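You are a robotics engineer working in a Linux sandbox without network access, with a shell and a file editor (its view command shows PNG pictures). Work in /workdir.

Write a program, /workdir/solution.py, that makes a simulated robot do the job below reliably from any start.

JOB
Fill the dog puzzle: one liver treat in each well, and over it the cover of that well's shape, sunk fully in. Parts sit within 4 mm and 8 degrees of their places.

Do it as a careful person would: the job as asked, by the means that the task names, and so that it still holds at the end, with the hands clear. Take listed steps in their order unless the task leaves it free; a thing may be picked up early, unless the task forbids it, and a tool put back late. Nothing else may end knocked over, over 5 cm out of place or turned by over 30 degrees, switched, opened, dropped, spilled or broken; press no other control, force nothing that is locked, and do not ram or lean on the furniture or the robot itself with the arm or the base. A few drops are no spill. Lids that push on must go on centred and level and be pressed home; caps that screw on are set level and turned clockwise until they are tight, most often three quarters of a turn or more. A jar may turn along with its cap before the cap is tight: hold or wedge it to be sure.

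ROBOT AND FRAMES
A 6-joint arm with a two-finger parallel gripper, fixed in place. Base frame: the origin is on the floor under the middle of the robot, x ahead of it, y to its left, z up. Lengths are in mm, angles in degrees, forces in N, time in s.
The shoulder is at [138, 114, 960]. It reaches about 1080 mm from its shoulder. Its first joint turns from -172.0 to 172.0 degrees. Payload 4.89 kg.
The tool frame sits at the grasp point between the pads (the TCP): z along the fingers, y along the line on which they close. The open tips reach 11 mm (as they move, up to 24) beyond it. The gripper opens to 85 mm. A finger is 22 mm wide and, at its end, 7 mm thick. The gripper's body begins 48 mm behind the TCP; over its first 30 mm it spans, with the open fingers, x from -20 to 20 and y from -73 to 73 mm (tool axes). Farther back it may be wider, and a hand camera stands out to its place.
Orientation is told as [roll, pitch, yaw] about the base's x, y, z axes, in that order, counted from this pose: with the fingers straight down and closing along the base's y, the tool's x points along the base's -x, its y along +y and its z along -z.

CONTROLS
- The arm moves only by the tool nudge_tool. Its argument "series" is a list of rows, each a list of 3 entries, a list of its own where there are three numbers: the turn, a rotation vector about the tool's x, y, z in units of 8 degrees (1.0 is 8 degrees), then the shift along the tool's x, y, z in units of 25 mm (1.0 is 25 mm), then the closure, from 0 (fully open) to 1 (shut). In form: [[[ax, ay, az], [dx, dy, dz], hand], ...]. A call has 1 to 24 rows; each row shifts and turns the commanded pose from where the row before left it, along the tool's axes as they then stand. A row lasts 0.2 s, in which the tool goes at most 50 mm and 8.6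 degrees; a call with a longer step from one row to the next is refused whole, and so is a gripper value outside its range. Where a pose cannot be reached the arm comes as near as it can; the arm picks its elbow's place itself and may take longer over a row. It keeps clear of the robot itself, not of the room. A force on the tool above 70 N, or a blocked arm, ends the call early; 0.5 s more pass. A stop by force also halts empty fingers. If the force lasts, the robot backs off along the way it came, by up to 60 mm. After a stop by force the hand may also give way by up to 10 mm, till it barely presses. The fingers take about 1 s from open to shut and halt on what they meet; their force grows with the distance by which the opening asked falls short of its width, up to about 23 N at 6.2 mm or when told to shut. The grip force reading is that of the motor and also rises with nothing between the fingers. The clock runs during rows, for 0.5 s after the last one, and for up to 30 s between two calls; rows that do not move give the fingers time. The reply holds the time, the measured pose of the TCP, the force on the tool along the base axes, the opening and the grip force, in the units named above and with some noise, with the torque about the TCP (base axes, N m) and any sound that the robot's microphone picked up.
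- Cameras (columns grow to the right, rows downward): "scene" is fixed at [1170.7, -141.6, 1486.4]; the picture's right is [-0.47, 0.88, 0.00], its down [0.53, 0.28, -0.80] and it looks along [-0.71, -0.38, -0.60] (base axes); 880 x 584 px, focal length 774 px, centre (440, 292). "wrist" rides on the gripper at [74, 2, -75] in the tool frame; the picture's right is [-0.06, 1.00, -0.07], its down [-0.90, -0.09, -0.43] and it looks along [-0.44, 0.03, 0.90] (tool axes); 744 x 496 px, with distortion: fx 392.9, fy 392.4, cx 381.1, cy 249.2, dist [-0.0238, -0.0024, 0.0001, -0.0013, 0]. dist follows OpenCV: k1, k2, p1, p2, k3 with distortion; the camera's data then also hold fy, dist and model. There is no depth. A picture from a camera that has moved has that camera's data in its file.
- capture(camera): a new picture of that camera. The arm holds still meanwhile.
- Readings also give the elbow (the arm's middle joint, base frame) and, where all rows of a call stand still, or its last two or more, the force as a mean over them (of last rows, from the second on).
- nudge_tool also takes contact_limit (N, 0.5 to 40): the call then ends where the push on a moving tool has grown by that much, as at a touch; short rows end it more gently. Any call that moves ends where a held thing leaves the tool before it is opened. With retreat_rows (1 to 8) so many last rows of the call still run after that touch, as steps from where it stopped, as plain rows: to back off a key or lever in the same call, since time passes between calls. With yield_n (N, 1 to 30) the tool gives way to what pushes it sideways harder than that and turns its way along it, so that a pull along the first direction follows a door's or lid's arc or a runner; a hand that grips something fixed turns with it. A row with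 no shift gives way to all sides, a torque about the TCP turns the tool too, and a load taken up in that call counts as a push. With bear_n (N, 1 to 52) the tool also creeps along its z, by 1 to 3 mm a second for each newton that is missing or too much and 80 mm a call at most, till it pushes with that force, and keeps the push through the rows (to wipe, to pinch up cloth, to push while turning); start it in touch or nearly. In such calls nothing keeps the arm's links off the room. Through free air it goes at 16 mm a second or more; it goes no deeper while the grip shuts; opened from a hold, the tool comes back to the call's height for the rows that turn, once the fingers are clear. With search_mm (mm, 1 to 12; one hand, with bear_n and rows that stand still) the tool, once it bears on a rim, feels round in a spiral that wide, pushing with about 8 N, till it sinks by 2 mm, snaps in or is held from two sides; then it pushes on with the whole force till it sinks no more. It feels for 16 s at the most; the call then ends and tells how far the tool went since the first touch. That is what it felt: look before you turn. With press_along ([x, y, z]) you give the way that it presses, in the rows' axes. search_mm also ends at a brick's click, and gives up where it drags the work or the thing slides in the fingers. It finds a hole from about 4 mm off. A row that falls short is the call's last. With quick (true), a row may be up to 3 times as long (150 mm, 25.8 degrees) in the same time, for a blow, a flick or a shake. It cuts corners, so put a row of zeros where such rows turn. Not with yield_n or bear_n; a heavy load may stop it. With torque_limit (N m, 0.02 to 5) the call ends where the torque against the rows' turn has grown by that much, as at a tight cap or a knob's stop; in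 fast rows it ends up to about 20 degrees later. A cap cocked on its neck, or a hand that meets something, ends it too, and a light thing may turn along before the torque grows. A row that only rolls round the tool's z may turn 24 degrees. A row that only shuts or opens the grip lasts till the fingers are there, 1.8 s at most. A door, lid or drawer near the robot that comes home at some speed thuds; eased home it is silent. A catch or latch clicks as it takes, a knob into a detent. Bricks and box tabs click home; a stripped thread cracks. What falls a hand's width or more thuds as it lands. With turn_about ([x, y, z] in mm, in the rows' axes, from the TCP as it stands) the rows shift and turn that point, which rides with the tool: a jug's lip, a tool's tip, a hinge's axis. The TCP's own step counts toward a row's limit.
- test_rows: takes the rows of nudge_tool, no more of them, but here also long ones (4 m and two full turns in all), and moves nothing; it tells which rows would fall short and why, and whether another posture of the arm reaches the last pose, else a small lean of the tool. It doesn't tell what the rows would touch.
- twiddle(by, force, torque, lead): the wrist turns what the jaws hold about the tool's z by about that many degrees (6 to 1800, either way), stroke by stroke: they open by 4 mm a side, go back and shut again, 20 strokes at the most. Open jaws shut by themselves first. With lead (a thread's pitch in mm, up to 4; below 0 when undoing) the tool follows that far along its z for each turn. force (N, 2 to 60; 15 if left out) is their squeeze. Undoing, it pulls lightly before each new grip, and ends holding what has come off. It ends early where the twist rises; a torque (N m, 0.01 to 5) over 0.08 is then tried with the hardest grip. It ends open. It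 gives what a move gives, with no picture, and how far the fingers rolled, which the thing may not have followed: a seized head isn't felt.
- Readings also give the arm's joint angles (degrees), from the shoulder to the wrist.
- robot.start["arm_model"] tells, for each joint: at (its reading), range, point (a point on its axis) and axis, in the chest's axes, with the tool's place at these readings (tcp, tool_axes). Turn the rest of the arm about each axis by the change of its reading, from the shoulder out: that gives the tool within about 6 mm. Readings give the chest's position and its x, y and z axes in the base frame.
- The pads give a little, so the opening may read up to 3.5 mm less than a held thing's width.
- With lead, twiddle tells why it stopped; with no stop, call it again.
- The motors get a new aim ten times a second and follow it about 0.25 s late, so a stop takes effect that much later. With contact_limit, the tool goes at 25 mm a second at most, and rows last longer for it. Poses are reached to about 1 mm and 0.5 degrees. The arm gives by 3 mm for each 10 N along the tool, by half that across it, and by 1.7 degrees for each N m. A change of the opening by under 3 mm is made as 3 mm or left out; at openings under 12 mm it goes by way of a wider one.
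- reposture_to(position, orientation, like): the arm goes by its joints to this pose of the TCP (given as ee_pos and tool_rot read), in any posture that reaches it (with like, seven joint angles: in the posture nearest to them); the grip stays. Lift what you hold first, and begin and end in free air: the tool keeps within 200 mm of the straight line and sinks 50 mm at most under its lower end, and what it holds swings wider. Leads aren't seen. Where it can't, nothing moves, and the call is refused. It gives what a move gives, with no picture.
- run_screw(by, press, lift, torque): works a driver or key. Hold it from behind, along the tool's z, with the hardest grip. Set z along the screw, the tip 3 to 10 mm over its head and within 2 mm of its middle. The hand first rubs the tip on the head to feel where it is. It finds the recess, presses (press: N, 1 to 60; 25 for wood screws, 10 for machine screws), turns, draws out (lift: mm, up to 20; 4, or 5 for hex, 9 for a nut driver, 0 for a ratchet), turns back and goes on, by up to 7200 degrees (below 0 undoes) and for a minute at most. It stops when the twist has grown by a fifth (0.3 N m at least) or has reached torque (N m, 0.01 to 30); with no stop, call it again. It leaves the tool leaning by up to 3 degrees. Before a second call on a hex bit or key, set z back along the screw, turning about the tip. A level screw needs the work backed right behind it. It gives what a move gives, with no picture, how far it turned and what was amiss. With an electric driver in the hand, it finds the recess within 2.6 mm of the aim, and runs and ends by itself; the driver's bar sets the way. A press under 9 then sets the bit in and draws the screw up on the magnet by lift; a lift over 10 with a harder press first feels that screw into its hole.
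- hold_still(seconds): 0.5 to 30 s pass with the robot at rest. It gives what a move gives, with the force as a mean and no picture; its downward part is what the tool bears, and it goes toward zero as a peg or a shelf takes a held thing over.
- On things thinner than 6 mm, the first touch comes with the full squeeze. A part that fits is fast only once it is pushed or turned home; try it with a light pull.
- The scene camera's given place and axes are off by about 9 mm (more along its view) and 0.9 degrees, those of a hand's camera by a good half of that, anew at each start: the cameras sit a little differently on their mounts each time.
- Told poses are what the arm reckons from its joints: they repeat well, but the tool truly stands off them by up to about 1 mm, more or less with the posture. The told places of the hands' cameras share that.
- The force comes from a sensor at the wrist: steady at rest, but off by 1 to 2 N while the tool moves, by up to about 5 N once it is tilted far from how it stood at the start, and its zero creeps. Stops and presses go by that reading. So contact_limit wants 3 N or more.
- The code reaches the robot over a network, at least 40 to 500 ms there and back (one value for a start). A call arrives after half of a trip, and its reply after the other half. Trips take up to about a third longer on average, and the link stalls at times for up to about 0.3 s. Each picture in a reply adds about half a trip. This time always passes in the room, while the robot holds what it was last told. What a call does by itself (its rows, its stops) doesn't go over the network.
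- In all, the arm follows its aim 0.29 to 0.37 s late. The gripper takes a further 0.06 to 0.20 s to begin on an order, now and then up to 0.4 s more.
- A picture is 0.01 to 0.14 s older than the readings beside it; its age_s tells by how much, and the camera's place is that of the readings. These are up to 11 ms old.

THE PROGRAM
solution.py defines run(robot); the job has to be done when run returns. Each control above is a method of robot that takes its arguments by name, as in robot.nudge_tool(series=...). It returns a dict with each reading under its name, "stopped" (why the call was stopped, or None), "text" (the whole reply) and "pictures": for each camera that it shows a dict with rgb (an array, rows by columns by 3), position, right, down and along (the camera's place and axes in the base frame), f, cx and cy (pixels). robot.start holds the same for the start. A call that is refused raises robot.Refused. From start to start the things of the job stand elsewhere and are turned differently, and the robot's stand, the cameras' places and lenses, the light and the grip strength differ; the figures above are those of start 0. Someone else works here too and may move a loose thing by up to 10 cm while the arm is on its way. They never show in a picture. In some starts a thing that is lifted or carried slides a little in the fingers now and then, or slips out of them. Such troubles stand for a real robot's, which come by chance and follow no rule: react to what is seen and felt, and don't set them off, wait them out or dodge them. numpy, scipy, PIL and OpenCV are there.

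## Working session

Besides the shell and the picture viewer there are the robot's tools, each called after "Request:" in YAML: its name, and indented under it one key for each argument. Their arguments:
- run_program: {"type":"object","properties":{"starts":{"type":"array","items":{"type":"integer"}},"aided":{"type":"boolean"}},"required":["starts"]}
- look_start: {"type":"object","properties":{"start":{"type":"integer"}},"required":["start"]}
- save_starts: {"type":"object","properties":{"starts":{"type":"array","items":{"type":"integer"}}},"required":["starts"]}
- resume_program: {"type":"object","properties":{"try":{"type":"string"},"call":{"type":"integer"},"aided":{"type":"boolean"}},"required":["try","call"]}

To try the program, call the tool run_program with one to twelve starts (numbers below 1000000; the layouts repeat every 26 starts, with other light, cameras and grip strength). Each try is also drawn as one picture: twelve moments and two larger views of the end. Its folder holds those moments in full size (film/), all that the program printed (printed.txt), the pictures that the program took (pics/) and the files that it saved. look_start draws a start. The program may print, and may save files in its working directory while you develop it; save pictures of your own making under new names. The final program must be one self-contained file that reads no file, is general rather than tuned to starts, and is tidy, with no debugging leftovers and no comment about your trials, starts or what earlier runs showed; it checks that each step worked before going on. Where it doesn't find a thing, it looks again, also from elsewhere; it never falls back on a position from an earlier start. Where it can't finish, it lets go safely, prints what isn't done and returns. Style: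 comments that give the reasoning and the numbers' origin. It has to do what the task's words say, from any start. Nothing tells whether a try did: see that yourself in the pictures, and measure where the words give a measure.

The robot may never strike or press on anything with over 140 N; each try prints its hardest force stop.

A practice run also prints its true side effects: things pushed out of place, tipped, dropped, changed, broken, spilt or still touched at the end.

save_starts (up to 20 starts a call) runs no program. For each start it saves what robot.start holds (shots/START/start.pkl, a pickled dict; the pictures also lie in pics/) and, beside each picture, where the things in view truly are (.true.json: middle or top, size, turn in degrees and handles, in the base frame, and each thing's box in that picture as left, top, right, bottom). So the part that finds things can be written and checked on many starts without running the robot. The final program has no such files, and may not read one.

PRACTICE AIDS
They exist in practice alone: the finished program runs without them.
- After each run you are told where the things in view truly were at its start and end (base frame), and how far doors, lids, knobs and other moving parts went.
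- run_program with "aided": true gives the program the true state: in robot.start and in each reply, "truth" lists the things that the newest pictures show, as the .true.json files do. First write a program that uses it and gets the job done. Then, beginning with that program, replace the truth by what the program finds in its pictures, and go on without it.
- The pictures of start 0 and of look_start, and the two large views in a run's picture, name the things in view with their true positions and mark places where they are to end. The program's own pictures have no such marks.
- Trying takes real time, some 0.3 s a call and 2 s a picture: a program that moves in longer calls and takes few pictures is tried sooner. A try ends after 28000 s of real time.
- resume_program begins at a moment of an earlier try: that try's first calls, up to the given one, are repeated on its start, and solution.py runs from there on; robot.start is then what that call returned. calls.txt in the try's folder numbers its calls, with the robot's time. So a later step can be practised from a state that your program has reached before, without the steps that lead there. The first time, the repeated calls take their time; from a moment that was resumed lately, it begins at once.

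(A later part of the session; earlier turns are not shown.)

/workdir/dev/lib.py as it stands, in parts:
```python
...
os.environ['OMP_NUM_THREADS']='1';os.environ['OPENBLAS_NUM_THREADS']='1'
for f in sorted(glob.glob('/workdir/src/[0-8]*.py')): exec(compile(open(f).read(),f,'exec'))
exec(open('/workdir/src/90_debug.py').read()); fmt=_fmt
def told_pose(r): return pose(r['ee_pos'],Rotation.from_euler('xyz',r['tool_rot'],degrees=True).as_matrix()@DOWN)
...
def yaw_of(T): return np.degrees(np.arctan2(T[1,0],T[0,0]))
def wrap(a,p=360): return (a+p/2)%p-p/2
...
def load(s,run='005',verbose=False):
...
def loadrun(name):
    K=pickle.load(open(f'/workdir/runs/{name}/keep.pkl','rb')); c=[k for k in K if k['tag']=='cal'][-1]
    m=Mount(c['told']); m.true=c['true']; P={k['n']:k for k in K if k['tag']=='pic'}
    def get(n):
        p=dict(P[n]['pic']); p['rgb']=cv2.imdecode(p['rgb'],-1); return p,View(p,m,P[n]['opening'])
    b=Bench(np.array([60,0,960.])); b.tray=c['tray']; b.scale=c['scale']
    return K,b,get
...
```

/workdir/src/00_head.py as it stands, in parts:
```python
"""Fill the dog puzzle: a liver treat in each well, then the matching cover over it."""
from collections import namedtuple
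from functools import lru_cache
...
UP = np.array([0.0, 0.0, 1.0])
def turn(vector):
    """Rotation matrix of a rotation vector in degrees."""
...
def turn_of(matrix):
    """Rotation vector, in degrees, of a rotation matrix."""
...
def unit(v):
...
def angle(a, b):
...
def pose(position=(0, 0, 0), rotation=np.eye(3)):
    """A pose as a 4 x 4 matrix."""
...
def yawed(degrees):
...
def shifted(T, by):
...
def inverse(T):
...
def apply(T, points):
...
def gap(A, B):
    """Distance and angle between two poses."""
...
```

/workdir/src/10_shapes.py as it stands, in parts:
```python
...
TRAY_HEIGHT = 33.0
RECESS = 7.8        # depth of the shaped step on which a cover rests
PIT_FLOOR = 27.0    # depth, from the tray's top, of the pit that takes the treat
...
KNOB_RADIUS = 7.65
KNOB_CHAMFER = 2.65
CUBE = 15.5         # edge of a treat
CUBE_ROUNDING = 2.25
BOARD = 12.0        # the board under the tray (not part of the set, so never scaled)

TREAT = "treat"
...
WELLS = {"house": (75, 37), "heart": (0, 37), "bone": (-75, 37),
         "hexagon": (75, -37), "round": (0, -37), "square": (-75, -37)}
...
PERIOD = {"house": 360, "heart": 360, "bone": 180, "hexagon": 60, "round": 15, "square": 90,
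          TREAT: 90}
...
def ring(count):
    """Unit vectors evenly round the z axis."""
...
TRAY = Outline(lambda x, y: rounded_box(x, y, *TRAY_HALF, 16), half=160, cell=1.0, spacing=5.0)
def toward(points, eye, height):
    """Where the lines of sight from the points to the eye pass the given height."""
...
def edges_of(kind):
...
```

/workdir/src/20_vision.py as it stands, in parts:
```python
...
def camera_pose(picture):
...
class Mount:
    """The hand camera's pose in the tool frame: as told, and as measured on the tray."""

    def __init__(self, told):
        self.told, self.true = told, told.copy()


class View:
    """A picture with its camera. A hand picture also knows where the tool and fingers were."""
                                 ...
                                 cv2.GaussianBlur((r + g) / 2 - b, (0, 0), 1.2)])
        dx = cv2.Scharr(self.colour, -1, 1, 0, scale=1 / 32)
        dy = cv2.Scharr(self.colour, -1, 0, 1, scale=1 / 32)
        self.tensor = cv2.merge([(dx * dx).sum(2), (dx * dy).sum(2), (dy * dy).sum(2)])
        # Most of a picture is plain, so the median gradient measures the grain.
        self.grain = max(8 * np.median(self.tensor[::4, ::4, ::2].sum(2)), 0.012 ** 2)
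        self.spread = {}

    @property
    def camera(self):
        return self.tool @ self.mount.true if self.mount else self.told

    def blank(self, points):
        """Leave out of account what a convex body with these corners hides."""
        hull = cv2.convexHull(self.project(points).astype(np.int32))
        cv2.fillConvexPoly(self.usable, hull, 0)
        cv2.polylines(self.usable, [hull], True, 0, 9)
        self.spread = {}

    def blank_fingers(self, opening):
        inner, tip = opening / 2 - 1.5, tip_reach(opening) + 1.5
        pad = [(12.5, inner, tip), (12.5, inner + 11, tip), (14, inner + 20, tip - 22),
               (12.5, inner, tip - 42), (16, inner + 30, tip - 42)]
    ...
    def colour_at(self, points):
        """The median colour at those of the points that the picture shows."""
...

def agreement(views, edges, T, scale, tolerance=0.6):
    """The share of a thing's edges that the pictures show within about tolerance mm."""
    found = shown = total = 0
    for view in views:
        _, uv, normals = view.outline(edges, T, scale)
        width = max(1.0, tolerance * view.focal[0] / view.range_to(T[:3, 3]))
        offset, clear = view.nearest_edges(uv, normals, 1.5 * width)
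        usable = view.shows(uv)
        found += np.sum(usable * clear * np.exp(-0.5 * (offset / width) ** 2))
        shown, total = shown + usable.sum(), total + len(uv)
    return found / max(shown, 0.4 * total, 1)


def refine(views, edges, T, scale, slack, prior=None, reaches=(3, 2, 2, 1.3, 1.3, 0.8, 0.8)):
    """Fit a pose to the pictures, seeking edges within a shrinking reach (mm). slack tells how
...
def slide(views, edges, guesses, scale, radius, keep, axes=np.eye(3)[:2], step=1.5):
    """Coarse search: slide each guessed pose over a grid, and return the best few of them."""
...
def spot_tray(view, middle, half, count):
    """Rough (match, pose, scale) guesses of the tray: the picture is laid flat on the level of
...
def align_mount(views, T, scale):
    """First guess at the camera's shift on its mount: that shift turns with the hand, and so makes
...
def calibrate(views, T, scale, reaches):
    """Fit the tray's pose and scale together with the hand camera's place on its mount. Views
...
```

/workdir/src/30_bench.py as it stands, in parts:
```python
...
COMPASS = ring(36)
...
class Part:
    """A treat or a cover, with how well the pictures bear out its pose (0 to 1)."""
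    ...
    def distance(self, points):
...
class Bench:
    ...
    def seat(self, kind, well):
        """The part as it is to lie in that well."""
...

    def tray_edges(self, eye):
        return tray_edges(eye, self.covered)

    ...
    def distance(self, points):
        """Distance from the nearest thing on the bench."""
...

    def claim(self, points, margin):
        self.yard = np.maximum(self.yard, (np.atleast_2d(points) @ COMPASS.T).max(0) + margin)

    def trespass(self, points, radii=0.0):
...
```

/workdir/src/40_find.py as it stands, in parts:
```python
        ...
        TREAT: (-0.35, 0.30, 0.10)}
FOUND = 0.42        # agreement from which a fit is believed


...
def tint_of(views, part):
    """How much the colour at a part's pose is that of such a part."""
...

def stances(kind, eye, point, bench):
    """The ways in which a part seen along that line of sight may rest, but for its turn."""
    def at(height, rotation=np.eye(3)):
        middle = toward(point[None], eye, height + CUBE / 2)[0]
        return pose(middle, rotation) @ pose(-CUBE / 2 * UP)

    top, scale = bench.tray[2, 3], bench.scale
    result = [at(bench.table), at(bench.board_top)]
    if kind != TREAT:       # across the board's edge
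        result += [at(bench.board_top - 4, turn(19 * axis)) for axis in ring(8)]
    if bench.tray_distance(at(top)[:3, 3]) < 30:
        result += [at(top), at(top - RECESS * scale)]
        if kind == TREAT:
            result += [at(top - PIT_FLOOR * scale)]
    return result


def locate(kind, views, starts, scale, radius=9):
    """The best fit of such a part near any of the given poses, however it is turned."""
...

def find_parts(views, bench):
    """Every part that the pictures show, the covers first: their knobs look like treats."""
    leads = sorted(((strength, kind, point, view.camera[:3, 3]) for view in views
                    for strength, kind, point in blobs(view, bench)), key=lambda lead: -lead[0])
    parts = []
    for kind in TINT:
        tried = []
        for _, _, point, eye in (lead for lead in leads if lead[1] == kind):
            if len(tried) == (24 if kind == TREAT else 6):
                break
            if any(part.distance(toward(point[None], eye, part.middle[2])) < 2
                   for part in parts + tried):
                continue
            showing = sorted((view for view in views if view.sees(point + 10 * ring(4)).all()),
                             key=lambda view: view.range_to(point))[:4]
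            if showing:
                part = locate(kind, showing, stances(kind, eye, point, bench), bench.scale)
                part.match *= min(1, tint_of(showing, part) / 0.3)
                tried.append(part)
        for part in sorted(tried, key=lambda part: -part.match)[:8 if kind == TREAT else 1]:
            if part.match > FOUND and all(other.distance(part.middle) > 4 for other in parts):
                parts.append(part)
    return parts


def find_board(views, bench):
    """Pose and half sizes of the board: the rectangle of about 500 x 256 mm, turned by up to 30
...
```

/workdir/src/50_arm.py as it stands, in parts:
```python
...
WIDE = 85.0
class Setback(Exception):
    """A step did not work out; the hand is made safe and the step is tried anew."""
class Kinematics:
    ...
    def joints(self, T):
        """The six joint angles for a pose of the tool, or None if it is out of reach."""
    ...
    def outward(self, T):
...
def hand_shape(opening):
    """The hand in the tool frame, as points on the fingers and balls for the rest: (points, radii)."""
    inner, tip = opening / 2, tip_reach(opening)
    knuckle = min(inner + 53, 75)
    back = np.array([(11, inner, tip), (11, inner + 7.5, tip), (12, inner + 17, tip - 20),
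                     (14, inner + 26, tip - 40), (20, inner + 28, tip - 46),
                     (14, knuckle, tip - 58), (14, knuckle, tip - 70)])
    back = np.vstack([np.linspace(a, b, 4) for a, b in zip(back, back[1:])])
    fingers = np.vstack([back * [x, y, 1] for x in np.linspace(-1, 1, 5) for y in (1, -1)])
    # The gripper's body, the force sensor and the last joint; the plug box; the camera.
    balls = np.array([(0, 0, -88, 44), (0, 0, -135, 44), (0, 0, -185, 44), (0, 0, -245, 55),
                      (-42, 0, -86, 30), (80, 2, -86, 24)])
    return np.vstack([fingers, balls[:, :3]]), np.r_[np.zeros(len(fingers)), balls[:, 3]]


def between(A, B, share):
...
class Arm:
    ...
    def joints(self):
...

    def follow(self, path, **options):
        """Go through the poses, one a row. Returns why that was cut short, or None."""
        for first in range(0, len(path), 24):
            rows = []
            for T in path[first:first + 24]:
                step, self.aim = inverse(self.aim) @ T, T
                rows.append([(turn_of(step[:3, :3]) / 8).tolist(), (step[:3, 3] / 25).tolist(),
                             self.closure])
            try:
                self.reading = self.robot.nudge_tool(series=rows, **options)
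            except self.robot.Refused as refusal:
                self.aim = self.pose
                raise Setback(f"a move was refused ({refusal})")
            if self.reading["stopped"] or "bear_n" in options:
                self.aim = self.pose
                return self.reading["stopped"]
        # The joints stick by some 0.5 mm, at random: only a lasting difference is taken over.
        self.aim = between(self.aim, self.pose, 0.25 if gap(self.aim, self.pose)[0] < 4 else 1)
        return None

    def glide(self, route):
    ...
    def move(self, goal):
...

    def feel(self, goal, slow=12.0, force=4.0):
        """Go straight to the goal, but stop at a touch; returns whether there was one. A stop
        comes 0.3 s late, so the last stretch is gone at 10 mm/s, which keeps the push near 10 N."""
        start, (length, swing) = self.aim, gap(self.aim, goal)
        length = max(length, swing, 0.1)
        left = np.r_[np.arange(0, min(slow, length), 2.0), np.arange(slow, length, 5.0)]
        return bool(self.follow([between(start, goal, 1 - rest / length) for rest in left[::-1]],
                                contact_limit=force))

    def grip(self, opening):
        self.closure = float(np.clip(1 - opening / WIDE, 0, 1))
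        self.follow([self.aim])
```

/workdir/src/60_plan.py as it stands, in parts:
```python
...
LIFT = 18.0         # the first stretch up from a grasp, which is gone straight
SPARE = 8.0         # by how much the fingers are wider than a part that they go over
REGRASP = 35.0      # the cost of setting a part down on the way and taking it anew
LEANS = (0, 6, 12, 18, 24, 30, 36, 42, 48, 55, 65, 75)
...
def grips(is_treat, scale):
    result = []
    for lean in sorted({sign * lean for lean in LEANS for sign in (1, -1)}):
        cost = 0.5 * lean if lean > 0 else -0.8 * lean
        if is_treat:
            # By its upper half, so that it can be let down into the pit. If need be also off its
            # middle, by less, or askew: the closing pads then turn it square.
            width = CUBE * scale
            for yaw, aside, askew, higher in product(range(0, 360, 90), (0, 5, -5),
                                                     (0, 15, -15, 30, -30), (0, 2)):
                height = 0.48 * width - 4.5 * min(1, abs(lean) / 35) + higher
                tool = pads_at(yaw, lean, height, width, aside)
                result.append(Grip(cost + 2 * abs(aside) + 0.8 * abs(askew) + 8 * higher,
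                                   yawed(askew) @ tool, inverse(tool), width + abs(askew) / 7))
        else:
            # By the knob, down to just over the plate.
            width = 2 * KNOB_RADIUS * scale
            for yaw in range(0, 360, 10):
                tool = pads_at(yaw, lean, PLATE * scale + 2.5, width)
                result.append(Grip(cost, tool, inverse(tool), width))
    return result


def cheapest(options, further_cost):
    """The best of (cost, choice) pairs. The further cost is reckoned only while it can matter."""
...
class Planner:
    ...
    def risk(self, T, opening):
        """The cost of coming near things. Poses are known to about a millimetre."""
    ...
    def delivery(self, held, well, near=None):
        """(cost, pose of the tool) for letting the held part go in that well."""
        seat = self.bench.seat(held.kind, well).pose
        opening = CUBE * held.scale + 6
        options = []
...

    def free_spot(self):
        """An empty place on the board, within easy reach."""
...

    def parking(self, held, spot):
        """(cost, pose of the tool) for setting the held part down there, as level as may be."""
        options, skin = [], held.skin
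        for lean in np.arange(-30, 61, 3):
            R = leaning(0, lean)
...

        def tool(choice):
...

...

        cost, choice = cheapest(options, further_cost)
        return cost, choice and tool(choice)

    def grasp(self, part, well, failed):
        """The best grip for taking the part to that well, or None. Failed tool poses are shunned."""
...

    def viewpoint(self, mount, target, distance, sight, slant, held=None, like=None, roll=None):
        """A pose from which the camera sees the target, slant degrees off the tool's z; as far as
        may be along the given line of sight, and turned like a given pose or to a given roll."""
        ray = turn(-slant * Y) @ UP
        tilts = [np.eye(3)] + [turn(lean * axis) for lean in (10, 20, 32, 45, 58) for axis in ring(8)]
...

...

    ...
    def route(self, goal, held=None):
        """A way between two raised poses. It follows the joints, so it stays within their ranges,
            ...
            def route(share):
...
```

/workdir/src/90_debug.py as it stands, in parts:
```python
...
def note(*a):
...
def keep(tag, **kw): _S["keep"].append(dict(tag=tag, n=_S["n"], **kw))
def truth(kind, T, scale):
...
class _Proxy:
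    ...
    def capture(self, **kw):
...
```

View /workdir/pics/a.png

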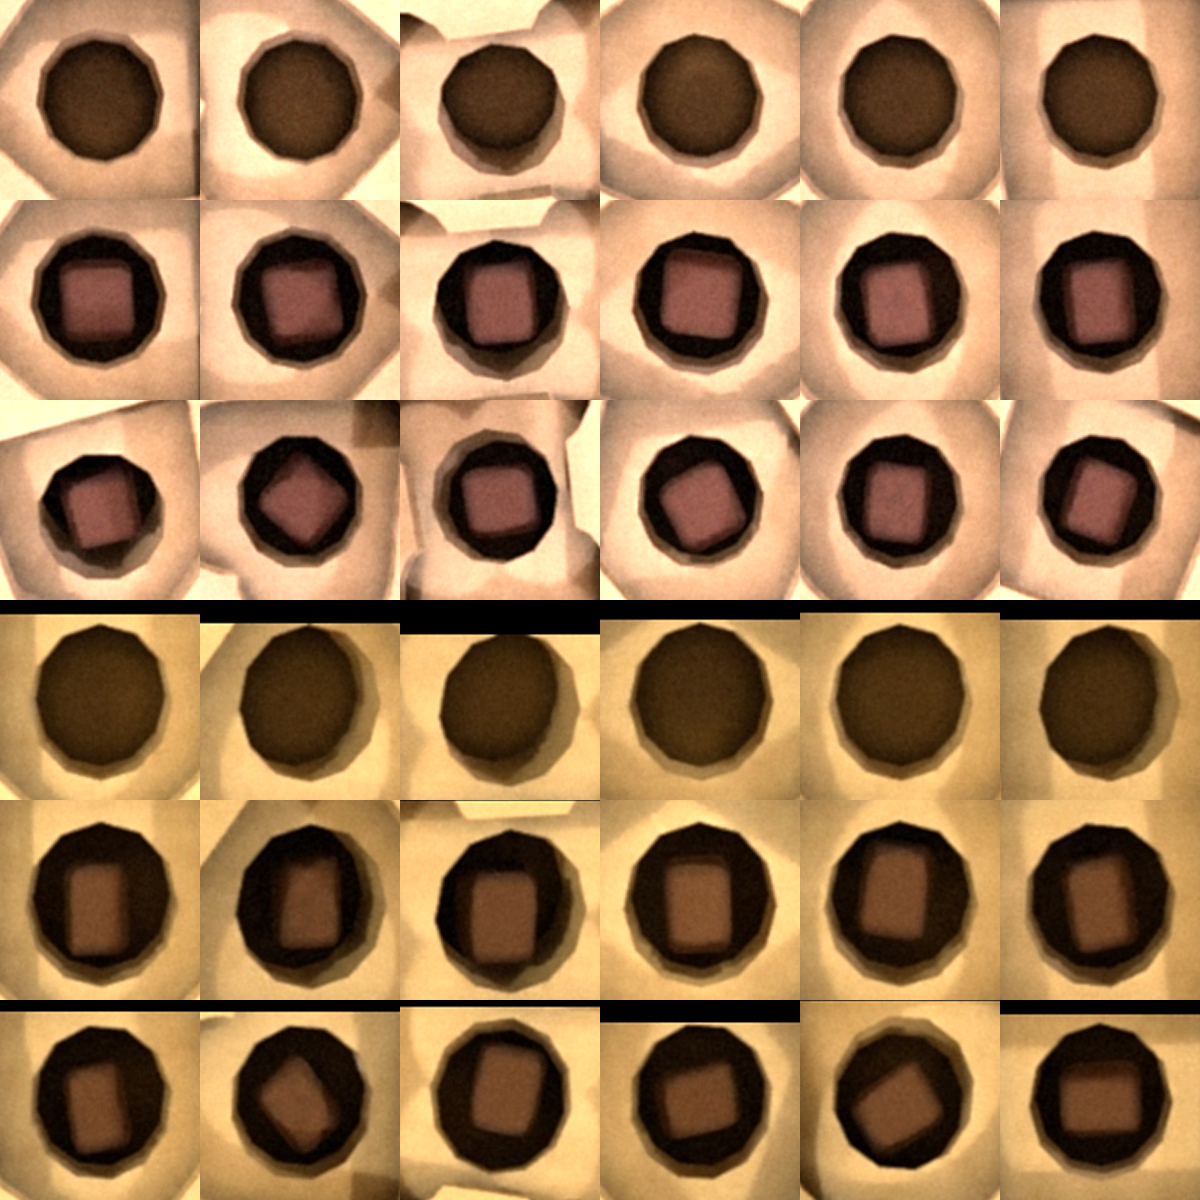

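```bash
cd /workdir/dev && python3 - <<'E'
from lib import *
R=[]
for f in sorted(glob.glob('/workdir/shots/*/start.pkl')):
    d=pickle.load(open(f,'rb')); p=d['pictures']['wrist']; M=inverse(told_pose(d))@camera_pose(p)
    R.append([*M[:3,3],np.degrees(np.arctan2(-M[0,2],M[2,2])),np.degrees(M[1,2]),np.degrees(M[0,0]),p['f'],p['cx'],p['cy'],*p['rgb'].shape[:2]])
print(np.percentile(R,[0,10,50,90,100],axis=0))
for r in ('008_start0','008_start1'):
    K,b,get=loadrun(r)
    for sel in (lambda k:k['tag']=='well' and not k['last'] and not k['filled'], lambda k:k['tag']=='after' and k['kind']==TREAT):
        txt=''
        for k in [k for k in K if sel(k)][:6]:
            p,v=get(k['n']); b.tray=k['tray']; S=b.seat(TREAT,k['well'])
            c=v.colour_at(apply(S.pose,(3*ring(12)+15*UP)*b.scale))-v.colour_at(apply(S.pose,(11.3*ring(24)+18*UP)*b.scale))
            P=locate(TREAT,[v],[S.pose],b.scale,3)
            txt+=f'{c} {P.match:.2f} y{wrap(yaw_of(inverse(S.pose)@P.pose),90):.0f}| '
        print(txt)
E
sed -n 90,200p ../runs/008_start1/log.txt | grep -E "held|sink|result|track|END" | cut -c1-140
```

```text
[[ 74.9   -5.9  -82.    20.78  -3.79  -5.97 371.6  351.7  233.1  496.   744.  ]
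 [ 76.47  -5.12 -81.84  21.07  -3.4   -4.55 387.62 362.56 239.64 496.   744.  ]
 [ 80.7   -0.55 -79.56  25.7    0.16  -0.9  434.5  371.5  249.2  496.   744.  ]
 [ 85.14   3.78 -76.09  29.     3.16   2.91 466.72 381.42 257.96 496.   744.  ]
 [ 86.7    5.2  -74.03  30.41   3.85   4.15 489.6  390.6  262.   496.   744.  ]]
[0.24 0.03 0.08] 0.26 y13| [0.31 0.04 0.06] 0.29 y16| [-0.05  0.05  0.06] 0.36 y17| [0.15 0.03 0.06] 0.27 y32| [0.21 0.04 0.08] 0.27 y14| [0.21 0.04 0.07] 0.27 y-41| 
[0.84 0.26 0.06] 0.72 y-2| [0.84 0.29 0.09] 0.87 y6| [0.63 0.25 0.02] 0.54 y2| [0.79 0.24 0.05] 0.84 y-12| [0.81 0.2  0.  ] 0.61 y-1| [0.76 0.27 0.04] 0.64 y0| 
[0.11 0.04 0.03] 0.27 y-19| [0.1  0.04 0.04] 0.32 y12| [0.03 0.04 0.05] 0.35 y-11| [0.18 0.03 0.07] 0.26 y1| [0.09 0.04 0.03] 0.28 y19| [0.12 0.04 0.05] 0.29 y10| 
[0.56 0.15 0.1 ] 0.57 y3| [0.56 0.18 0.14] 0.44 y13| [0.53 0.2  0.09] 0.46 y-2| [0.65 0.17 0.13] 0.55 y2| [0.58 0.17 0.12] 0.52 y-5| [0.61 0.17 0.15] 0.45 y3| 
 322 c189 p51 sink True <-0.8 -0.1 0.2 y0.2 t0.2> [0.60 0.70 1.30]
 329 c194 p52 result TRUE [0.80 -0.80 0.30] dy-1 t0
 350 c206 p55 held 0.66 <0.2 -0.4 -0.2 y0.1 t0.7> TRUE [0.50 -0.30 -0.50] dy0 t0
 350 c206 p55 track 0.84 <0.3 -0.3 0.1 y-0.0 t0.0>
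 352 c208 p56 held 0.65 <-0.0 -0.1 -0.1 y0.1 t0.0> TRUE [-0.10 -1.00 0.50] dy0 t0
 352 c208 p56 track 0.33 <-0.1 0.1 0.1 y-0.0 t0.0>
 357 c210 p56 sink True <0.6 -0.0 -0.3 y0.2 t0.4> [-0.20 0.10 1.30]
 364 c215 p57 result TRUE [-0.10 -0.20 0.10] dy0 t0
 384 c227 p60 held 0.73 <0.5 -0.1 -0.4 y-0.3 t0.4> TRUE [-0.50 -0.30 -0.30] dy1 t0
 384 c227 p60 track 0.88 <0.4 0.2 -0.1 y0.0 t0.0>
 386 c229 p61 held 0.70 <0.1 -0.0 -0.2 y0.3 t0.1> TRUE [-0.40 -0.20 0.40] dy1 t0
 386 c229 p61 track 0.89 <-0.1 -0.0 -0.2 y-0.0 t0.0>
 391 c231 p61 sink True <-0.3 -0.2 -0.0 y-60.0 t0.2> [0.40 0.50 2.10]
 397 c236 p62 result TRUE [-0.10 -0.50 0.40] dy0 t0
 427 c250 p65 held 0.61 <-0.2 -0.0 -0.1 y-0.6 t0.7> TRUE [0.10 -0.30 1.10] dy0 t33
 427 c250 p65 track 0.72 <0.1 0.1 0.1 y-0.0 t0.0>
 430 c252 p66 held 0.64 <0.0 0.1 -0.2 y-0.1 t0.1> TRUE [-0.40 -0.10 0.50] dy0 t0
 430 c252 p66 track 0.88 <-0.4 0.0 0.5 y-0.0 t0.0>
 435 c254 p66 sink False <-0.2 -0.2 -1.2 y-179.8 t0.3> [-0.40 0.00 3.80]
 442 c259 p67 result TRUE [-0.20 0.40 -0.30] dy0 t0
 462 c271 p70 held 0.71 <-0.2 -0.2 -0.2 y0.3 t1.1> TRUE [1.00 0.30 0.60] dy0 t0
 462 c271 p70 track 0.85 <0.2 -0.0 -0.2 y0.1 t0.0>
 464 c273 p71 held 0.70 <0.1 0.0 -0.2 y-0.1 t0.7> TRUE [0.60 0.50 0.80] dy0 t1
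 464 c273 p71 track 0.78 <0.0 0.0 -0.2 y0.0 t0.0>
 469 c275 p71 sink True <0.0 0.2 -0.6 y-179.9 t0.1> [0.00 0.00 0.80]
 476 c280 p72 result TRUE [1.20 0.20 0.20] dy0 t0
 476 c280 p72 END 474.83 43.23
```

```bash
cd /workdir
cat > src/70_job.py <<'E'


# ----------------------------------------------------------------------------------------------
# The job.
# ----------------------------------------------------------------------------------------------
TABLE_HEIGHT = 760.0    # of a usual table: only a level on which to flatten the first pictures
SQUEEZE = 2.3           # mm by which a treat is gripped: 4 to 5 N, below the 7 N that dent food
TRIES = 8               # for each part


class Job:
    def __init__(self, robot):
        self.robot, self.arm = robot, Arm(robot)
        self.home = self.arm.pose
        self.mount = Mount(self.home, robot.start["pictures"]["wrist"])
        self.bench = Bench(self.arm.kinematics.base)
        self.plan = Planner(self.arm, self.bench)
        self.calibrated = False
        self.surveyed = False       # cleared whenever something is not where it was thought to be
        self.held = None            # the part in the fingers, posed in the tool frame
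        self.origin = None          # the tool's pose when it took that part
        self.failed = []            # poses of the tool at which a grasp came to nothing

    # ---- Moving and looking

    def rise(self, at_least=0.0):
        """Straight up, and then also inward if the reach asks for it."""
        start = self.arm.aim
        top = self.plan.above(shifted(start, at_least * UP), self.arm.opening, self.held)
        height = top[2, 3] - start[2, 3]
        if height > 4:
            straight = min(LIFT / height, 0.7)
            self.arm.glide(lambda share: between(shifted(start, share * height * UP),
                                                 shifted(top, (share - 1) * height * UP),
                                                 max(0, share - straight) / (1 - straight)))

    def travel(self, goal):
        self.rise()
        self.arm.glide(self.plan.route(goal, self.held))

    def look(self):
        view = View(self.robot.capture(camera="wrist")["pictures"]["wrist"], self.mount,
                    self.arm.opening)
        if self.held:
            self.follow_held(view)
            view.blank(apply(view.tool, self.held.skin))
        return view

    def look_at(self, target, distance, radius, sight=-UP, **turned):
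        """A picture that shows the target and about radius mm round it."""
        goal = self.plan.viewpoint(self.mount, target, distance, radius, sight, self.held, **turned)
        if goal is None:
            raise Setback("there is nowhere to look from")
        self.travel(goal)
        return self.look()

    def sight(self, left, outward):
        """A line of sight that slants by these slopes, as seen from the robot."""
        away = self.arm.kinematics.outward(self.bench.tray)
        return left * np.cross(UP, away) + outward * away - UP

    # ---- Finding the tray

    def tray_leads(self):
        """Places where the tray may be: by the scene camera, and failing that all along the reach."""
        level = TABLE_HEIGHT + BOARD + TRAY_HEIGHT
        scene = View(self.robot.capture(camera="scene")["pictures"]["scene"])
        middle = toward(apply(scene.camera, 1000 * UP)[None], scene.camera[:3, 3], level)[0]
        base = self.arm.kinematics.base * [1, 1, 0] + level * UP
        ahead = 750 * unit(middle - base)
        return ([T[:3, 3] for _, T, _ in spot_tray(scene, middle, 600, 2)]
                + [base + turn(pan * UP) @ ahead for pan in (0, 25, -25, 50, -50)])

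    def find_tray(self):
        """Find and measure the tray, which also serves to calibrate the hand camera."""
        bench = self.bench
        self.mount.true = self.mount.told
        for lead in self.tray_leads():
            bench.tray = pose(lead)
            view = self.look_at(lead, 440, 170, roll=0)
            for _, T, scale in spot_tray(view, lead, 250, 1):
                bench.tray, bench.scale = calibrate([view], T, scale, (8, 6, 4, 3, 2))
            note("spot", agreement([view], tray_edges, bench.tray, bench.scale), bench.tray, self.arm.pose)  #D
            if agreement([view], tray_edges, bench.tray, bench.scale) > FOUND:
                break
            self.mount.true = self.mount.told
        else:
            raise Setback("the puzzle was not found")
        bench.claim_tray()
        views = [view] + [self.look_at(bench.tray[:3, 3], 280, 100, self.sight(*slant), roll=roll)
                          for roll, slant in ((-75, (0.35, 0)), (-150, (0, 0)), (0, (0, 0.45)),
                                              (75, (-0.35, 0)), (150, (0, -0.1)))]
        T = align_mount(views, bench.tray, bench.scale)
        bench.tray, bench.scale = calibrate(views, T, bench.scale, (10, 8, 6, 4, 3, 2, 2, 2))
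        note("tray", bench.tray, bench.scale, [agreement([v], tray_edges, bench.tray, bench.scale) for v in views], inverse(self.mount.told) @ self.mount.true)  #D
        keep("cal", mount=vars(self.mount).copy(), tray=bench.tray, scale=bench.scale)  #D
        if min(agreement([view], tray_edges, bench.tray, bench.scale) for view in views) < FOUND:
            raise Setback("the views of the puzzle don't agree")
        self.calibrated = True

    def follow_tray(self, views):
        """Refit the tray, so that the arm's small errors at this place drop out."""
        bench = self.bench
        T = refine(views, bench.tray_edges, bench.tray, bench.scale, LEVEL)
        note("track", agreement(views[-1:], bench.tray_edges, T, bench.scale, least=0.05), inverse(bench.tray) @ T)  #D
        if agreement(views[-1:], bench.tray_edges, T, bench.scale, least=0.05) > FOUND:
            bench.tray = T
            return
        self.surveyed = False
        views = [self.look_at(bench.tray[:3, 3], 420, 170, self.sight(left, 0)) for left in (0.2, -0.2)]
        guesses = [bench.on_tray(x, y) @ yawed(yaw)
                   for x, y, yaw in product((-75, 0, 75), (-75, 0, 75), range(-45, 46, 3))]
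        fits = [refine(views, bench.tray_edges, T, bench.scale, LEVEL, reaches=(8, 6, 4, 3, 2, 1))
                for T in slide(views, bench.tray_edges, guesses, bench.scale, 42, keep=4, step=3.5)]
        match, T = max(((agreement(views, bench.tray_edges, T, bench.scale), T) for T in fits),
                       key=lambda fit: fit[0])
        note("refind", match, inverse(bench.tray) @ T)  #D
        if match > FOUND:
            bench.tray = T
            bench.claim_tray()
        raise Setback("the puzzle is not where it was")

    # ---- Finding the parts

    def survey(self):
        """Take stock: first round the tray, and farther out if anything is missing."""
        bench, views = self.bench, []
        near = ((-210, 110), (-210, -120), (0, -160), (210, -120), (210, 110), (0, 100))
        for spots in (near, ring(8)[:, :2] * [400, 290]):
            views += [self.look_at(bench.on_tray(x, y, TRAY_HEIGHT)[:3, 3], 360, 150) for x, y in spots]
            if spots is near:
                self.follow_tray(views)
                bench.board = find_board(views, bench) or bench.board
            found = find_parts(views, bench)
            bench.covered = {part.kind for part in found if bench.in_place(part)} - {TREAT}
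            bench.loose = [part for part in found if not bench.in_place(part)]
            sure = [part for part in bench.loose if part.match > SURE]
            for part in sure:
                bench.claim_part(part)
            note("survey", bench.board, sorted(bench.covered), *[(p.kind, p.match, truth(p.kind, p.pose, p.scale)) for p in bench.loose])  #D
            keep("survey", count=len(views), tray=bench.tray, board=bench.board)  #D
            treats = sum(part.kind == TREAT for part in sure)
            if treats + len(bench.filled) != len(WELLS) and spots is near:
                for well in WELLS:      # one may have fallen into a pit, or been taken out of one
                    if well not in bench.covered:
                        self.look_into(well)
            if (treats + len(bench.filled) >= len(WELLS)
                    and len(sure) - treats + len(bench.covered) == len(WELLS)):
                break
        self.surveyed = True

    def look_into(self, well, like=None):
        """Look straight into a well, and note whether it holds a treat."""
        bench = self.bench
        view = self.look_at(bench.on_tray(*WELLS[well])[:3, 3], 185, 33, like=like)
        self.follow_tray([view])
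        bench.filled.discard(well)
        if treat_contrast(view, bench.seat(TREAT, well)) > TREAT_SHOWS:
            bench.filled.add(well)
        note("pit", well, treat_contrast(view, bench.seat(TREAT, well)), truth(TREAT, bench.seat(TREAT, well).pose, bench.scale))  #D
        keep("pit", well=well, tray=bench.tray, filled=well in bench.filled)  #D
        return view

    def examine(self, part, views):
        """The part's pose by close-up pictures; one more is taken if they leave a doubt."""
        bench = self.bench
        eye, point = views[-1].camera[:3, 3], part.middle
        usual = stances(part.kind, eye, point, bench) + [part.pose]
        fit = locate(part.kind, views, usual, bench.scale)
        if fit.match < SURE and tint_of(views[-1:], part) > TINTED:
            views.append(self.look_at(point, 200, 50, self.sight(0.45 * (-1) ** len(views), 0.2)))
            fit = locate(part.kind, views, usual, bench.scale, radius=15)
            odd = locate(part.kind, views, odd_stances(part.kind, eye, point, bench), bench.scale, 15)
            note("odd", fit.match, odd.match, odd.pose)  #D
            fit = odd if odd.match > fit.match + 0.07 else fit
        newest = agreement(views[-1:], edges_of(fit.kind), fit.pose, fit.scale)
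        note("part", fit.kind, fit.match, newest, tint_of(views[-1:], fit), fit.pose, truth(fit.kind, fit.pose, fit.scale))  #D
        keep("part", kind=fit.kind, count=len(views), pose=fit.pose, before=part.pose)  #D
        if min(fit.match, newest + 0.08) < FOUND or tint_of(views[-1:], fit) < TINTED:
            self.surveyed &= part.match < SURE
            raise Setback(f"the {part.kind} is not where it was")
        bench.claim_part(fit)
        return fit

    def follow_held(self, view):
        """See how the part sits in the fingers."""
        before, fit = self.held, locate_held(view, self.held)
        shift, swing = gap(pose(fit.middle, fit.pose[:3, :3]), pose(before.middle, before.pose[:3, :3]))
        note("held", fit.match, fit.middle - before.middle, turn_of(fit.pose[:3, :3] @ before.pose[:3, :3].T), truth(fit.kind, view.tool @ fit.pose, fit.scale), angle((view.tool @ fit.pose)[:3, 2], UP), self.arm.opening)  #D
        keep("held", kind=fit.kind, before=before.pose, after=fit.pose)  #D
        if fit.match < 0.35:
            raise Setback(f"the {fit.kind} doesn't show in the fingers")
        self.held = fit
        # Too little shows of a treat to measure more than a small shift; it is better taken anew.
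        if fit.kind == TREAT and (shift > 2.5 or swing > 10):
            raise Setback("the treat has slid in the fingers")

    # ---- Taking and leaving

    def choose(self, kind):
        """Of the treats: first any that lies on the tray, else the most clearly seen."""
        bench = self.bench
        if not (self.surveyed and any(part.kind == kind for part in bench.loose)):
            self.survey()
        return max((part for part in bench.loose if part.kind == kind), default=None,
                   key=lambda part: part.match + (part.match > SURE and bench.over_tray(part.middle)))

    def pick(self, part, well):
        bench, arm, plan = self.bench, self.arm, self.plan
        bench.loose.remove(part)
        self.rise()
        if abs(arm.opening - GRIP * bench.scale - SPARE) > 4:
            arm.grip(GRIP * bench.scale + SPARE)
        grip = plan.grasp(part, well, self.failed)
        views = [self.look_at(part.middle, 190, 45, like=grip and part.pose @ grip.tool)]
        while True:
            part = self.examine(part, views)
            grip = plan.grasp(part, well, self.failed)
            if grip is None or len(views) > 6:
                part.match = 0          # it goes to the back of the queue
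                bench.loose.append(part)
                raise Setback(f"the {part.kind} can't be got at")
            goal = part.pose @ grip.tool
            # The last look is from right above the grasp, where the camera sees past the fingers.
            top = plan.above(shifted(goal, 62 * UP), grip.width)
            if len(views) > 1 and (np.array(gap(arm.aim, top)) < (25, 20)).all():
                break
            self.travel(top)
            views.append(self.look())
        note("grip", grip.cost, goal, plan.kinematics.joints(goal), plan.risk(goal, grip.width + SPARE))  #D
        if abs(arm.opening - grip.width - SPARE) > 2:
            arm.grip(grip.width + SPARE)
        arm.move(plan.above(shifted(goal, 30 * UP), grip.width))
        try:
            self.close_on(part, grip, goal)
        except Setback:
            self.failed.append(goal)
            bench.loose.append(part)
            self.surveyed = False
            raise
        self.held, self.origin = Part(part.kind, grip.held, part.scale), goal
        self.rise()

    def close_on(self, part, grip, goal):
        arm, width = self.arm, GRIP * part.scale
        if arm.lower(goal, LIFT) and gap(arm.pose, goal)[0] > 2:
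            raise Setback(f"the fingers met something above the {part.kind}")
        note("at", arm.pose[:3, 3] - goal[:3, 3], turn_of(arm.pose[:3, :3] @ goal[:3, :3].T))  #D
        arm.grip(width - SQUEEZE if part.kind == TREAT else 0)
        note("shut", arm.opening - width, arm.reading["gripper_force"], arm.reading["ft_force"])  #D
        if not (arm.gripping and arm.opening < grip.width + 2.5):
            arm.grip(max(arm.opening, grip.width) + SPARE)
            raise Setback(f"the fingers missed the {part.kind}")

    def let_go(self, spare):
        self.arm.grip(self.arm.opening + spare)
        self.held = None
        self.rise(at_least=60)

    def park(self):
        """Set the held part down on a free spot of the board, or else where it came from."""
        arm, held = self.arm, self.held
        goal = self.plan.parking(held)
        goal = self.origin if goal is None else goal
        note("park", goal)  #D
        self.travel(self.plan.above(goal, arm.opening, held))
        # A cover is lowered till it touches; a treat is spared that push.
        arm.lower(shifted(goal, UP * (0.5 if held.kind == TREAT else -4)), LIFT)
        self.bench.loose.append(Part(held.kind, arm.pose @ held.pose, held.scale))
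        self.let_go(SPARE)

    # ---- Filling a well

    def hover(self, well):
        """Bring the held part over the well; returns the tool's pose for letting it go."""
        cost, goal = self.plan.delivery(self.held, well)
        note("deliver", well, cost, goal)  #D
        if cost > REGRASP + 5:
            raise Setback("the well can't be reached with this grip")
        views = [self.look_into(well, like=goal)]
        if (well in self.bench.filled) == (self.held.kind == TREAT):
            self.surveyed = False
            raise Setback("the well is not as it was left")
        self.travel(self.plan.above(goal, self.arm.opening, self.held))
        self.follow_tray([self.look()] + views)
        goal = self.plan.delivery(self.held, well, near=goal)[1]
        if goal is None:
            raise Setback("the well can't be reached with this grip")
        return goal

    def drop_treat(self, well):
        bench, arm = self.bench, self.arm
        goal = self.hover(well)
        if arm.lower(goal, 15) and gap(arm.pose, goal)[0] > 2:
            raise Setback("the treat met something above its pit")
        note("drop", inverse(bench.seat(TREAT, well).pose) @ arm.pose @ self.held.pose)  #D
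        self.let_go(RELEASE)
        views = [self.look(), self.look_into(well, like=arm.aim)]
        seat = bench.seat(TREAT, well)
        fit = locate(TREAT, views, [shifted(seat.pose, h * UP) for h in (0, 7, 13, 19)], bench.scale, 6)
        note("result", fit.match, inverse(seat.pose) @ fit.pose, truth(TREAT, seat.pose, bench.scale))  #D
        keep("after", well=well, tray=bench.tray, kind=TREAT, pose=fit.pose)  #D
        if well not in bench.filled or not bench.in_place(fit):
            bench.filled.discard(well)
            self.surveyed = False
            raise Setback("the treat is not in its pit")

    def sink_cover(self, well):
        bench, arm = self.bench, self.arm
        goal = self.hover(well)
        touched = arm.lower(shifted(goal, -5 * UP), 16, force=5)
        note("sink", touched, inverse(bench.seat(well, well).pose) @ arm.pose @ self.held.pose, arm.reading["ft_force"])  #D
        if 2 < arm.pose[2, 3] - goal[2, 3] < RECESS * bench.scale + 3:
            arm.feel_round()
            note("searched", inverse(bench.seat(well, well).pose) @ arm.pose @ self.held.pose, arm.reading["ft_force"])  #D
        if arm.pose[2, 3] - goal[2, 3] > 2.5:
            raise Setback("the cover caught on the rim")
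        self.let_go(SPARE)
        bench.covered.add(well)
        keep("after", well=well, tray=bench.tray, kind=well)  #D
        self.check_covers([well], [self.look()])

    def check_covers(self, wells, views):
        bench = self.bench
        self.follow_tray(views)
        for well in wells:
            seat = bench.seat(well, well).pose
            fit = locate(well, views, [seat, shifted(seat, RECESS * UP)], bench.scale, 6)
            note("result", well, fit.match, inverse(seat) @ fit.pose, truth(well, seat, bench.scale))  #D
            if fit.match < FOUND or not bench.in_place(fit):
                bench.covered.discard(well)
                bench.loose.append(fit)
                self.surveyed = False
                raise Setback(f"the {well} cover is not sunk in")

    # ---- The whole

    def recover(self):
        """From any state to an empty hand above the work."""
        if self.held and not self.arm.gripping:
            self.held, self.surveyed = None, False
            self.rise(at_least=60)      # what fell may lie higher than anything did before
        self.rise()
        if self.held:
            self.park()

    def undone(self):
        """The open steps in the leaflet's order: all the treats, then the covers."""
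        return ([(TREAT, well) for well in WELLS if well not in self.bench.filled]
                + [(well, well) for well in WELLS if well not in self.bench.covered])

    def step(self, kind, well):
        part = self.choose(kind)
        if (kind, well) not in self.undone():
            return
        if part is None:
            raise Setback(f"no {kind} was found")
        self.pick(part, well)
        if kind == TREAT:
            self.drop_treat(well)
        else:
            self.sink_cover(well)

    def work(self):
        """Do the first open step, again and again; a last look decides whether all is done."""
        bench, tries = self.bench, Counter()
        while tries["puzzle"] < 4 and tries["last look"] < 4:
            steps = [(kind, well) for kind, well in self.undone()
                     if tries[kind, well] < TRIES and (kind == TREAT or well in bench.filled)]
            step = "puzzle" if not self.calibrated else steps[0] if steps else "last look"
            tries[step] += 1
            try:
                if step == "puzzle":
                    self.find_tray()
                    continue
                self.recover()
                if steps:
                    self.step(*step)
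                    continue
                self.check_covers(sorted(bench.covered),
                                  [self.look_at(bench.tray[:3, 3], 290, 110, self.sight(left, 0.1))
                                   for left in (0.4, -0.4)])
                return
            except Setback as setback:
                note("SETBACK", str(setback), self.arm.opening)  #D

    def withdraw(self):
        for _ in range(3):
            try:
                self.recover()
                self.travel(self.home)
                return
            except Setback as setback:
                note("SETBACK", str(setback), self.arm.opening)  #D


def run(robot):
    job = Job(robot)
    job.work()
    job.withdraw()
    for kind, well in job.undone():
        print(f"Not done: the {'treat' if kind == TREAT else 'cover'} of the {well} well.")
    if not job.undone():
        print("Done: each well holds a treat and is closed by its cover.")
E
python3 - <<'E'
import re
def sub(p,a,b):
    p='/workdir/src/'+p; s=open(p).read(); assert s.count(a)==1,(p,a,s.count(a)); open(p,'w').write(s.replace(a,b))
sub('00_head.py','import namedtuple','import Counter, namedtuple')
sub('10_shapes.py','CUBE = 15.5         # edge of a treat\n','CUBE = 15.5         # edge of a treat, as its outline shows in a picture\n')
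sub('10_shapes.py','BOARD = 12.0 ','GRIP = 16.0         # width of a treat, and of a knob, between the pads\nBOARD = 12.0 ')
sub('20_vision.py','''    def __init__(self, told):
        self.told, self.true = told, told.copy()
''','''    def __init__(self, tool, picture):
        self.told = self.true = inverse(tool) @ camera_pose(picture)
        self.upper_edge = np.degrees(np.arctan(picture["cy"] / picture["f"]))

    def ray(self, margin):
        """The line of sight, in the tool frame, so many degrees below the picture's upper edge.
        Up there the fingers and what they hold are out of the way."""
        return self.true[:3, :3] @ turn([self.upper_edge - margin, 0, 0]) @ UP
''')
sub('20_vision.py','''def agreement(views, edges, T, scale, tolerance=0.6):
    """The share of a thing's edges that the pictures show within about tolerance mm."""''','''def agreement(views, edges, T, scale, least=0.4):
    """The share of a thing's edges in view that the pictures show within about 0.6 mm. If less
    than the least share of them is in view, the rest counts as missing."""''')
sub('20_vision.py','tolerance * view.focal','0.6 * view.focal')
sub('20_vision.py','0.4 * total','least * total')
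sub('30_bench.py','''    def claim(self, points, margin):
        self.yard = np.maximum(self.yard, (np.atleast_2d(points) @ COMPASS.T).max(0) + margin)
''','''    def claim_tray(self):
        outline = apply(self.tray, TRAY.points * self.scale)
        self.yard = np.maximum(self.yard, (outline @ COMPASS.T).max(0) + 30)

    def claim_part(self, part):
        self.yard = np.maximum(self.yard, COMPASS @ part.middle + 45)
''')
sub('30_bench.py','''    def tray_edges(self, eye):''','''    def in_place(self, part):
        """Whether it lies down in a pit, or in its well; caught on a rim it is 4 mm higher or more."""
        for well in WELLS if part.kind == TREAT else [part.kind]:
            off = inverse(self.seat(part.kind, well).pose) @ part.pose
            if (np.hypot(off[0, 3], off[1, 3]) < 4.5 and abs(off[2, 3]) < (5 if part.kind == TREAT else 3)
                    and angle(off[:3, 2], UP) < 6):
                return True
        return False

    def over_tray(self, point):
        return TRAY.distance(apply(inverse(self.tray), point) / self.scale) < 10

    def tray_edges(self, eye):''')
sub('40_find.py','''FOUND = 0.42        # agreement from which a fit is believed
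''','''TINTED = 0.15       # likeness below which a thing has not got a part's colour
# Agreement of a fit: chance edges give about 0.3, a thing in plain view 0.6 to 0.9.
MAYBE, FOUND, SURE = 0.3, 0.42, 0.52
TREAT_SHOWS = 0.7   # treat_contrast is under 0.5 for an empty pit and over 1 for a filled one
LEVEL = (5, 5, 0.4, 0.02, 0.02, 10)     # slack of a thing that lies flat at a known height
FREE = (5, 5, 3, 10, 10, 20)
''')
s=open('/workdir/src/40_find.py').read()
a,b=s.index('def stances('),s.index('def find_parts(')
s=s[:a]+'''def treat_contrast(view, seat):
    """A pit's floor is plain brown, but a treat in it shows lighter and redder on black."""
    middle = view.colour_at(apply(seat.pose, (3 * ring(12) + CUBE * UP) * seat.scale))
    around = view.colour_at(apply(seat.pose, (11.3 * ring(24) + (PIT_FLOOR - RECESS) * UP) * seat.scale))
    return (middle - around) @ [1, 3, 0]


def stance(eye, point, height, tilt=(0, 0, 0)):
    """The pose of a part whose middle is seen along that line of sight, if it lies at that height."""
    return pose(toward(point[None], eye, height + CUBE / 2)[0], turn(tilt)) @ pose(-CUBE / 2 * UP)


def stances(kind, eye, point, bench):
    """The usual ways for a part to lie, but for its turn."""
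    top = bench.tray[2, 3]
    heights = [bench.table, bench.board_top]
    if bench.over_tray(stance(eye, point, top)[:3, 3]):
        depths = (0, RECESS, PIT_FLOOR - GRIP, PIT_FLOOR) if kind == TREAT else (0, RECESS)
        heights += [top - depth * bench.scale for depth in depths]
    result = [stance(eye, point, height) for height in heights]
    if kind != TREAT:       # across the board's edge
        result += [stance(eye, point, bench.board_top - 4, 19 * axis) for axis in ring(8)]
    return result


def odd_stances(kind, eye, point, bench):
    """How a part may lie after a fall: leaning on something, on its side or on its knob."""
    on_tray = bench.over_tray(point)
    heights = bench.tray[2, 3] + np.array([-8, 8]) if on_tray else bench.table + np.array([8, 22])
    tilts = (15, 35) if kind == TREAT else (18, 40, 65, 90, 115, 138)
    return [stance(eye, point, height, tilt * axis)
            for height, tilt, axis in product(heights, tilts, ring(12))]


def locate(kind, views, starts, scale, radius=9):
    """The best fit of such a part near any of the given poses, however it is turned."""
    edges = edges_of(kind)
    guesses = [T @ yawed(yaw) for T in starts for yaw in range(0, PERIOD[kind] - 5, 10)]
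    fits = [refine(views, edges, T, scale, LEVEL if kind == TREAT and angle(T[:3, 2], UP) < 5 else FREE)
            for T in slide(views, edges, guesses, scale, radius, keep=6 + len(starts) // 8)]
    return max((Part(kind, T, scale, agreement(views, edges, T, scale)) for T in fits),
               key=lambda part: part.match)


def locate_held(view, held):
    """The part in the fingers. Between flat pads it can only slide along them, swing about the
    closing line, and spin about its knob; the less of that a fit needs, the likelier it is."""
    edges, axes, start = edges_of(held.kind), view.tool[:3, :3], view.tool @ held.pose
    if held.kind == TREAT:
        spins, slack = [0], (0.4, 0.1, 0.4, 0.05, 0.5, 0.05)
    else:
        spins, slack = [0] if held.kind == "round" else range(-16, 17, 8), (1, 1, 0.5, 0.3, 1, 3)
    pads = view.tool @ pose(16 * UP)
    guesses = [pads @ pose(rotation=turn([0, swing, 0])) @ inverse(pads) @ start @ yawed(spin)
               for swing, spin in product(range(-24, 25, 8), spins)]
    slid = slide([view], edges, guesses, held.scale, 8, keep=4, axes=axes.T[::2], step=1.0)
    fits = [refine([view], edges, T, held.scale, slack, (T, axes)) for T in [start] + slid]
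    return max((Part(held.kind, inverse(view.tool) @ T, held.scale, agreement([view], edges, T, held.scale))
                for T in fits), key=lambda fit: fit.match - np.dot(gap(fit.pose, held.pose), (0.02, 0.005)))


'''+s[b:]
s=s.replace('if part.match > FOUND and all(','if part.match > MAYBE and all(').replace('tint_of(showing, part) / 0.3','tint_of(showing, part) / (2 * TINTED)')
open('/workdir/src/40_find.py','w').write(s)
s=open('/workdir/src/50_arm.py').read()
a,b=s.index('    def feel('),s.index('    def grip(')
s=s[:a]+'''    def lower(self, goal, last, force=4.0):
        """Go down to the goal, but stop at a touch; returns whether there was one. The last mm are
        gone straight down at 10 mm/s: a stop comes 0.3 s late, so that the push stays near 10 N."""
        start, above = self.aim, shifted(goal, last * UP)
        count = int(max(np.divide(gap(start, above), (5, 4)))) + 1
        path = [between(start, above, (k + 1) / count) for k in range(count)]
        path += [shifted(goal, height * UP) for height in np.arange(0, last, 2.0)[::-1]]
        stopped = self.follow(path, contact_limit=force)
        if stopped and "force" not in stopped:
            raise Setback(f"a move was cut short ({stopped})")
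        return bool(stopped)

    def feel_round(self):
        """Let the robot rub the held thing round on a rim till it sinks."""
        self.follow([self.aim] * 4, bear_n=8, search_mm=4, press_along=(-self.aim[2, :3]).tolist())

'''+s[b:]
s=s.replace('''    def follow(self''','''    @property
    def gripping(self):
        """Empty fingers come to within a millimetre of the opening asked, and then bear no force."""
        short = self.opening - WIDE * (1 - self.closure)
        return self.opening > 8 and (short > 1.2 or self.reading["gripper_force"] > 1.2)

    def follow(self''')
open('/workdir/src/50_arm.py','w').write(s)
sub('50_arm.py','knuckle = min(inner + 53, 75)','knuckle = max(63 + opening / 10, inner + 32)')
sub('50_arm.py','(80, 2, -86, 24)','(86, 0, -90, 26)')
sub('60_plan.py','REGRASP = 35.0 ','RELEASE = 6.0       # by how much they open inside a well\nREGRASP = 35.0 ')
sub('60_plan.py','''            width = CUBE * scale
''','')
sub('60_plan.py','''            width = 2 * KNOB_RADIUS * scale
''','')
sub('60_plan.py','''    result = []
    for lean in''','''    result, width = [], GRIP * scale
    for lean in''')
sub('60_plan.py','opening = CUBE * held.scale + 6','opening = GRIP * held.scale + RELEASE')
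sub('60_plan.py','''    def parking(self, held, spot):
        """(cost, pose of the tool) for setting the held part down there, as level as may be."""
        options, skin = [], held.skin
''','''    def parking(self, held):
        """The tool's pose for setting the held part down, as level as may be; or None."""
        if self.bench.board is None:
            return None
        options, skin, spot = [], held.skin, self.free_spot()
''')
sub('60_plan.py','''        cost, choice = cheapest(options, further_cost)
        return cost, choice and tool(choice)''','''        choice = cheapest(options, further_cost)[1]
        return choice and tool(choice)''')
sub('60_plan.py','''distance, sight, slant, held=None, like=None, roll=None):
        """A pose from which the camera sees the target, slant degrees off the tool's z; as far as
        may be along the given line of sight, and turned like a given pose or to a given roll."""
        ray = turn(-slant * Y) @ UP''','''distance, radius, sight, held, like=None, roll=None):
        """A pose from which the camera sees a ball round the target: as far as may be along the
        given line of sight, and with the hand turned like a given pose or to a given roll."""
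        ray = mount.ray(np.degrees(np.arcsin(radius / distance)))''')
s=open('/workdir/dev/lib.py').read()
s=s.replace("m=Mount(c['told']); m.true=c['true'];","m=Mount.__new__(Mount); m.__dict__.update(c.get('mount',c));")
open('/workdir/dev/lib.py','w').write(s)
E
./build.sh dev
```

```text
1686 solution.py
```

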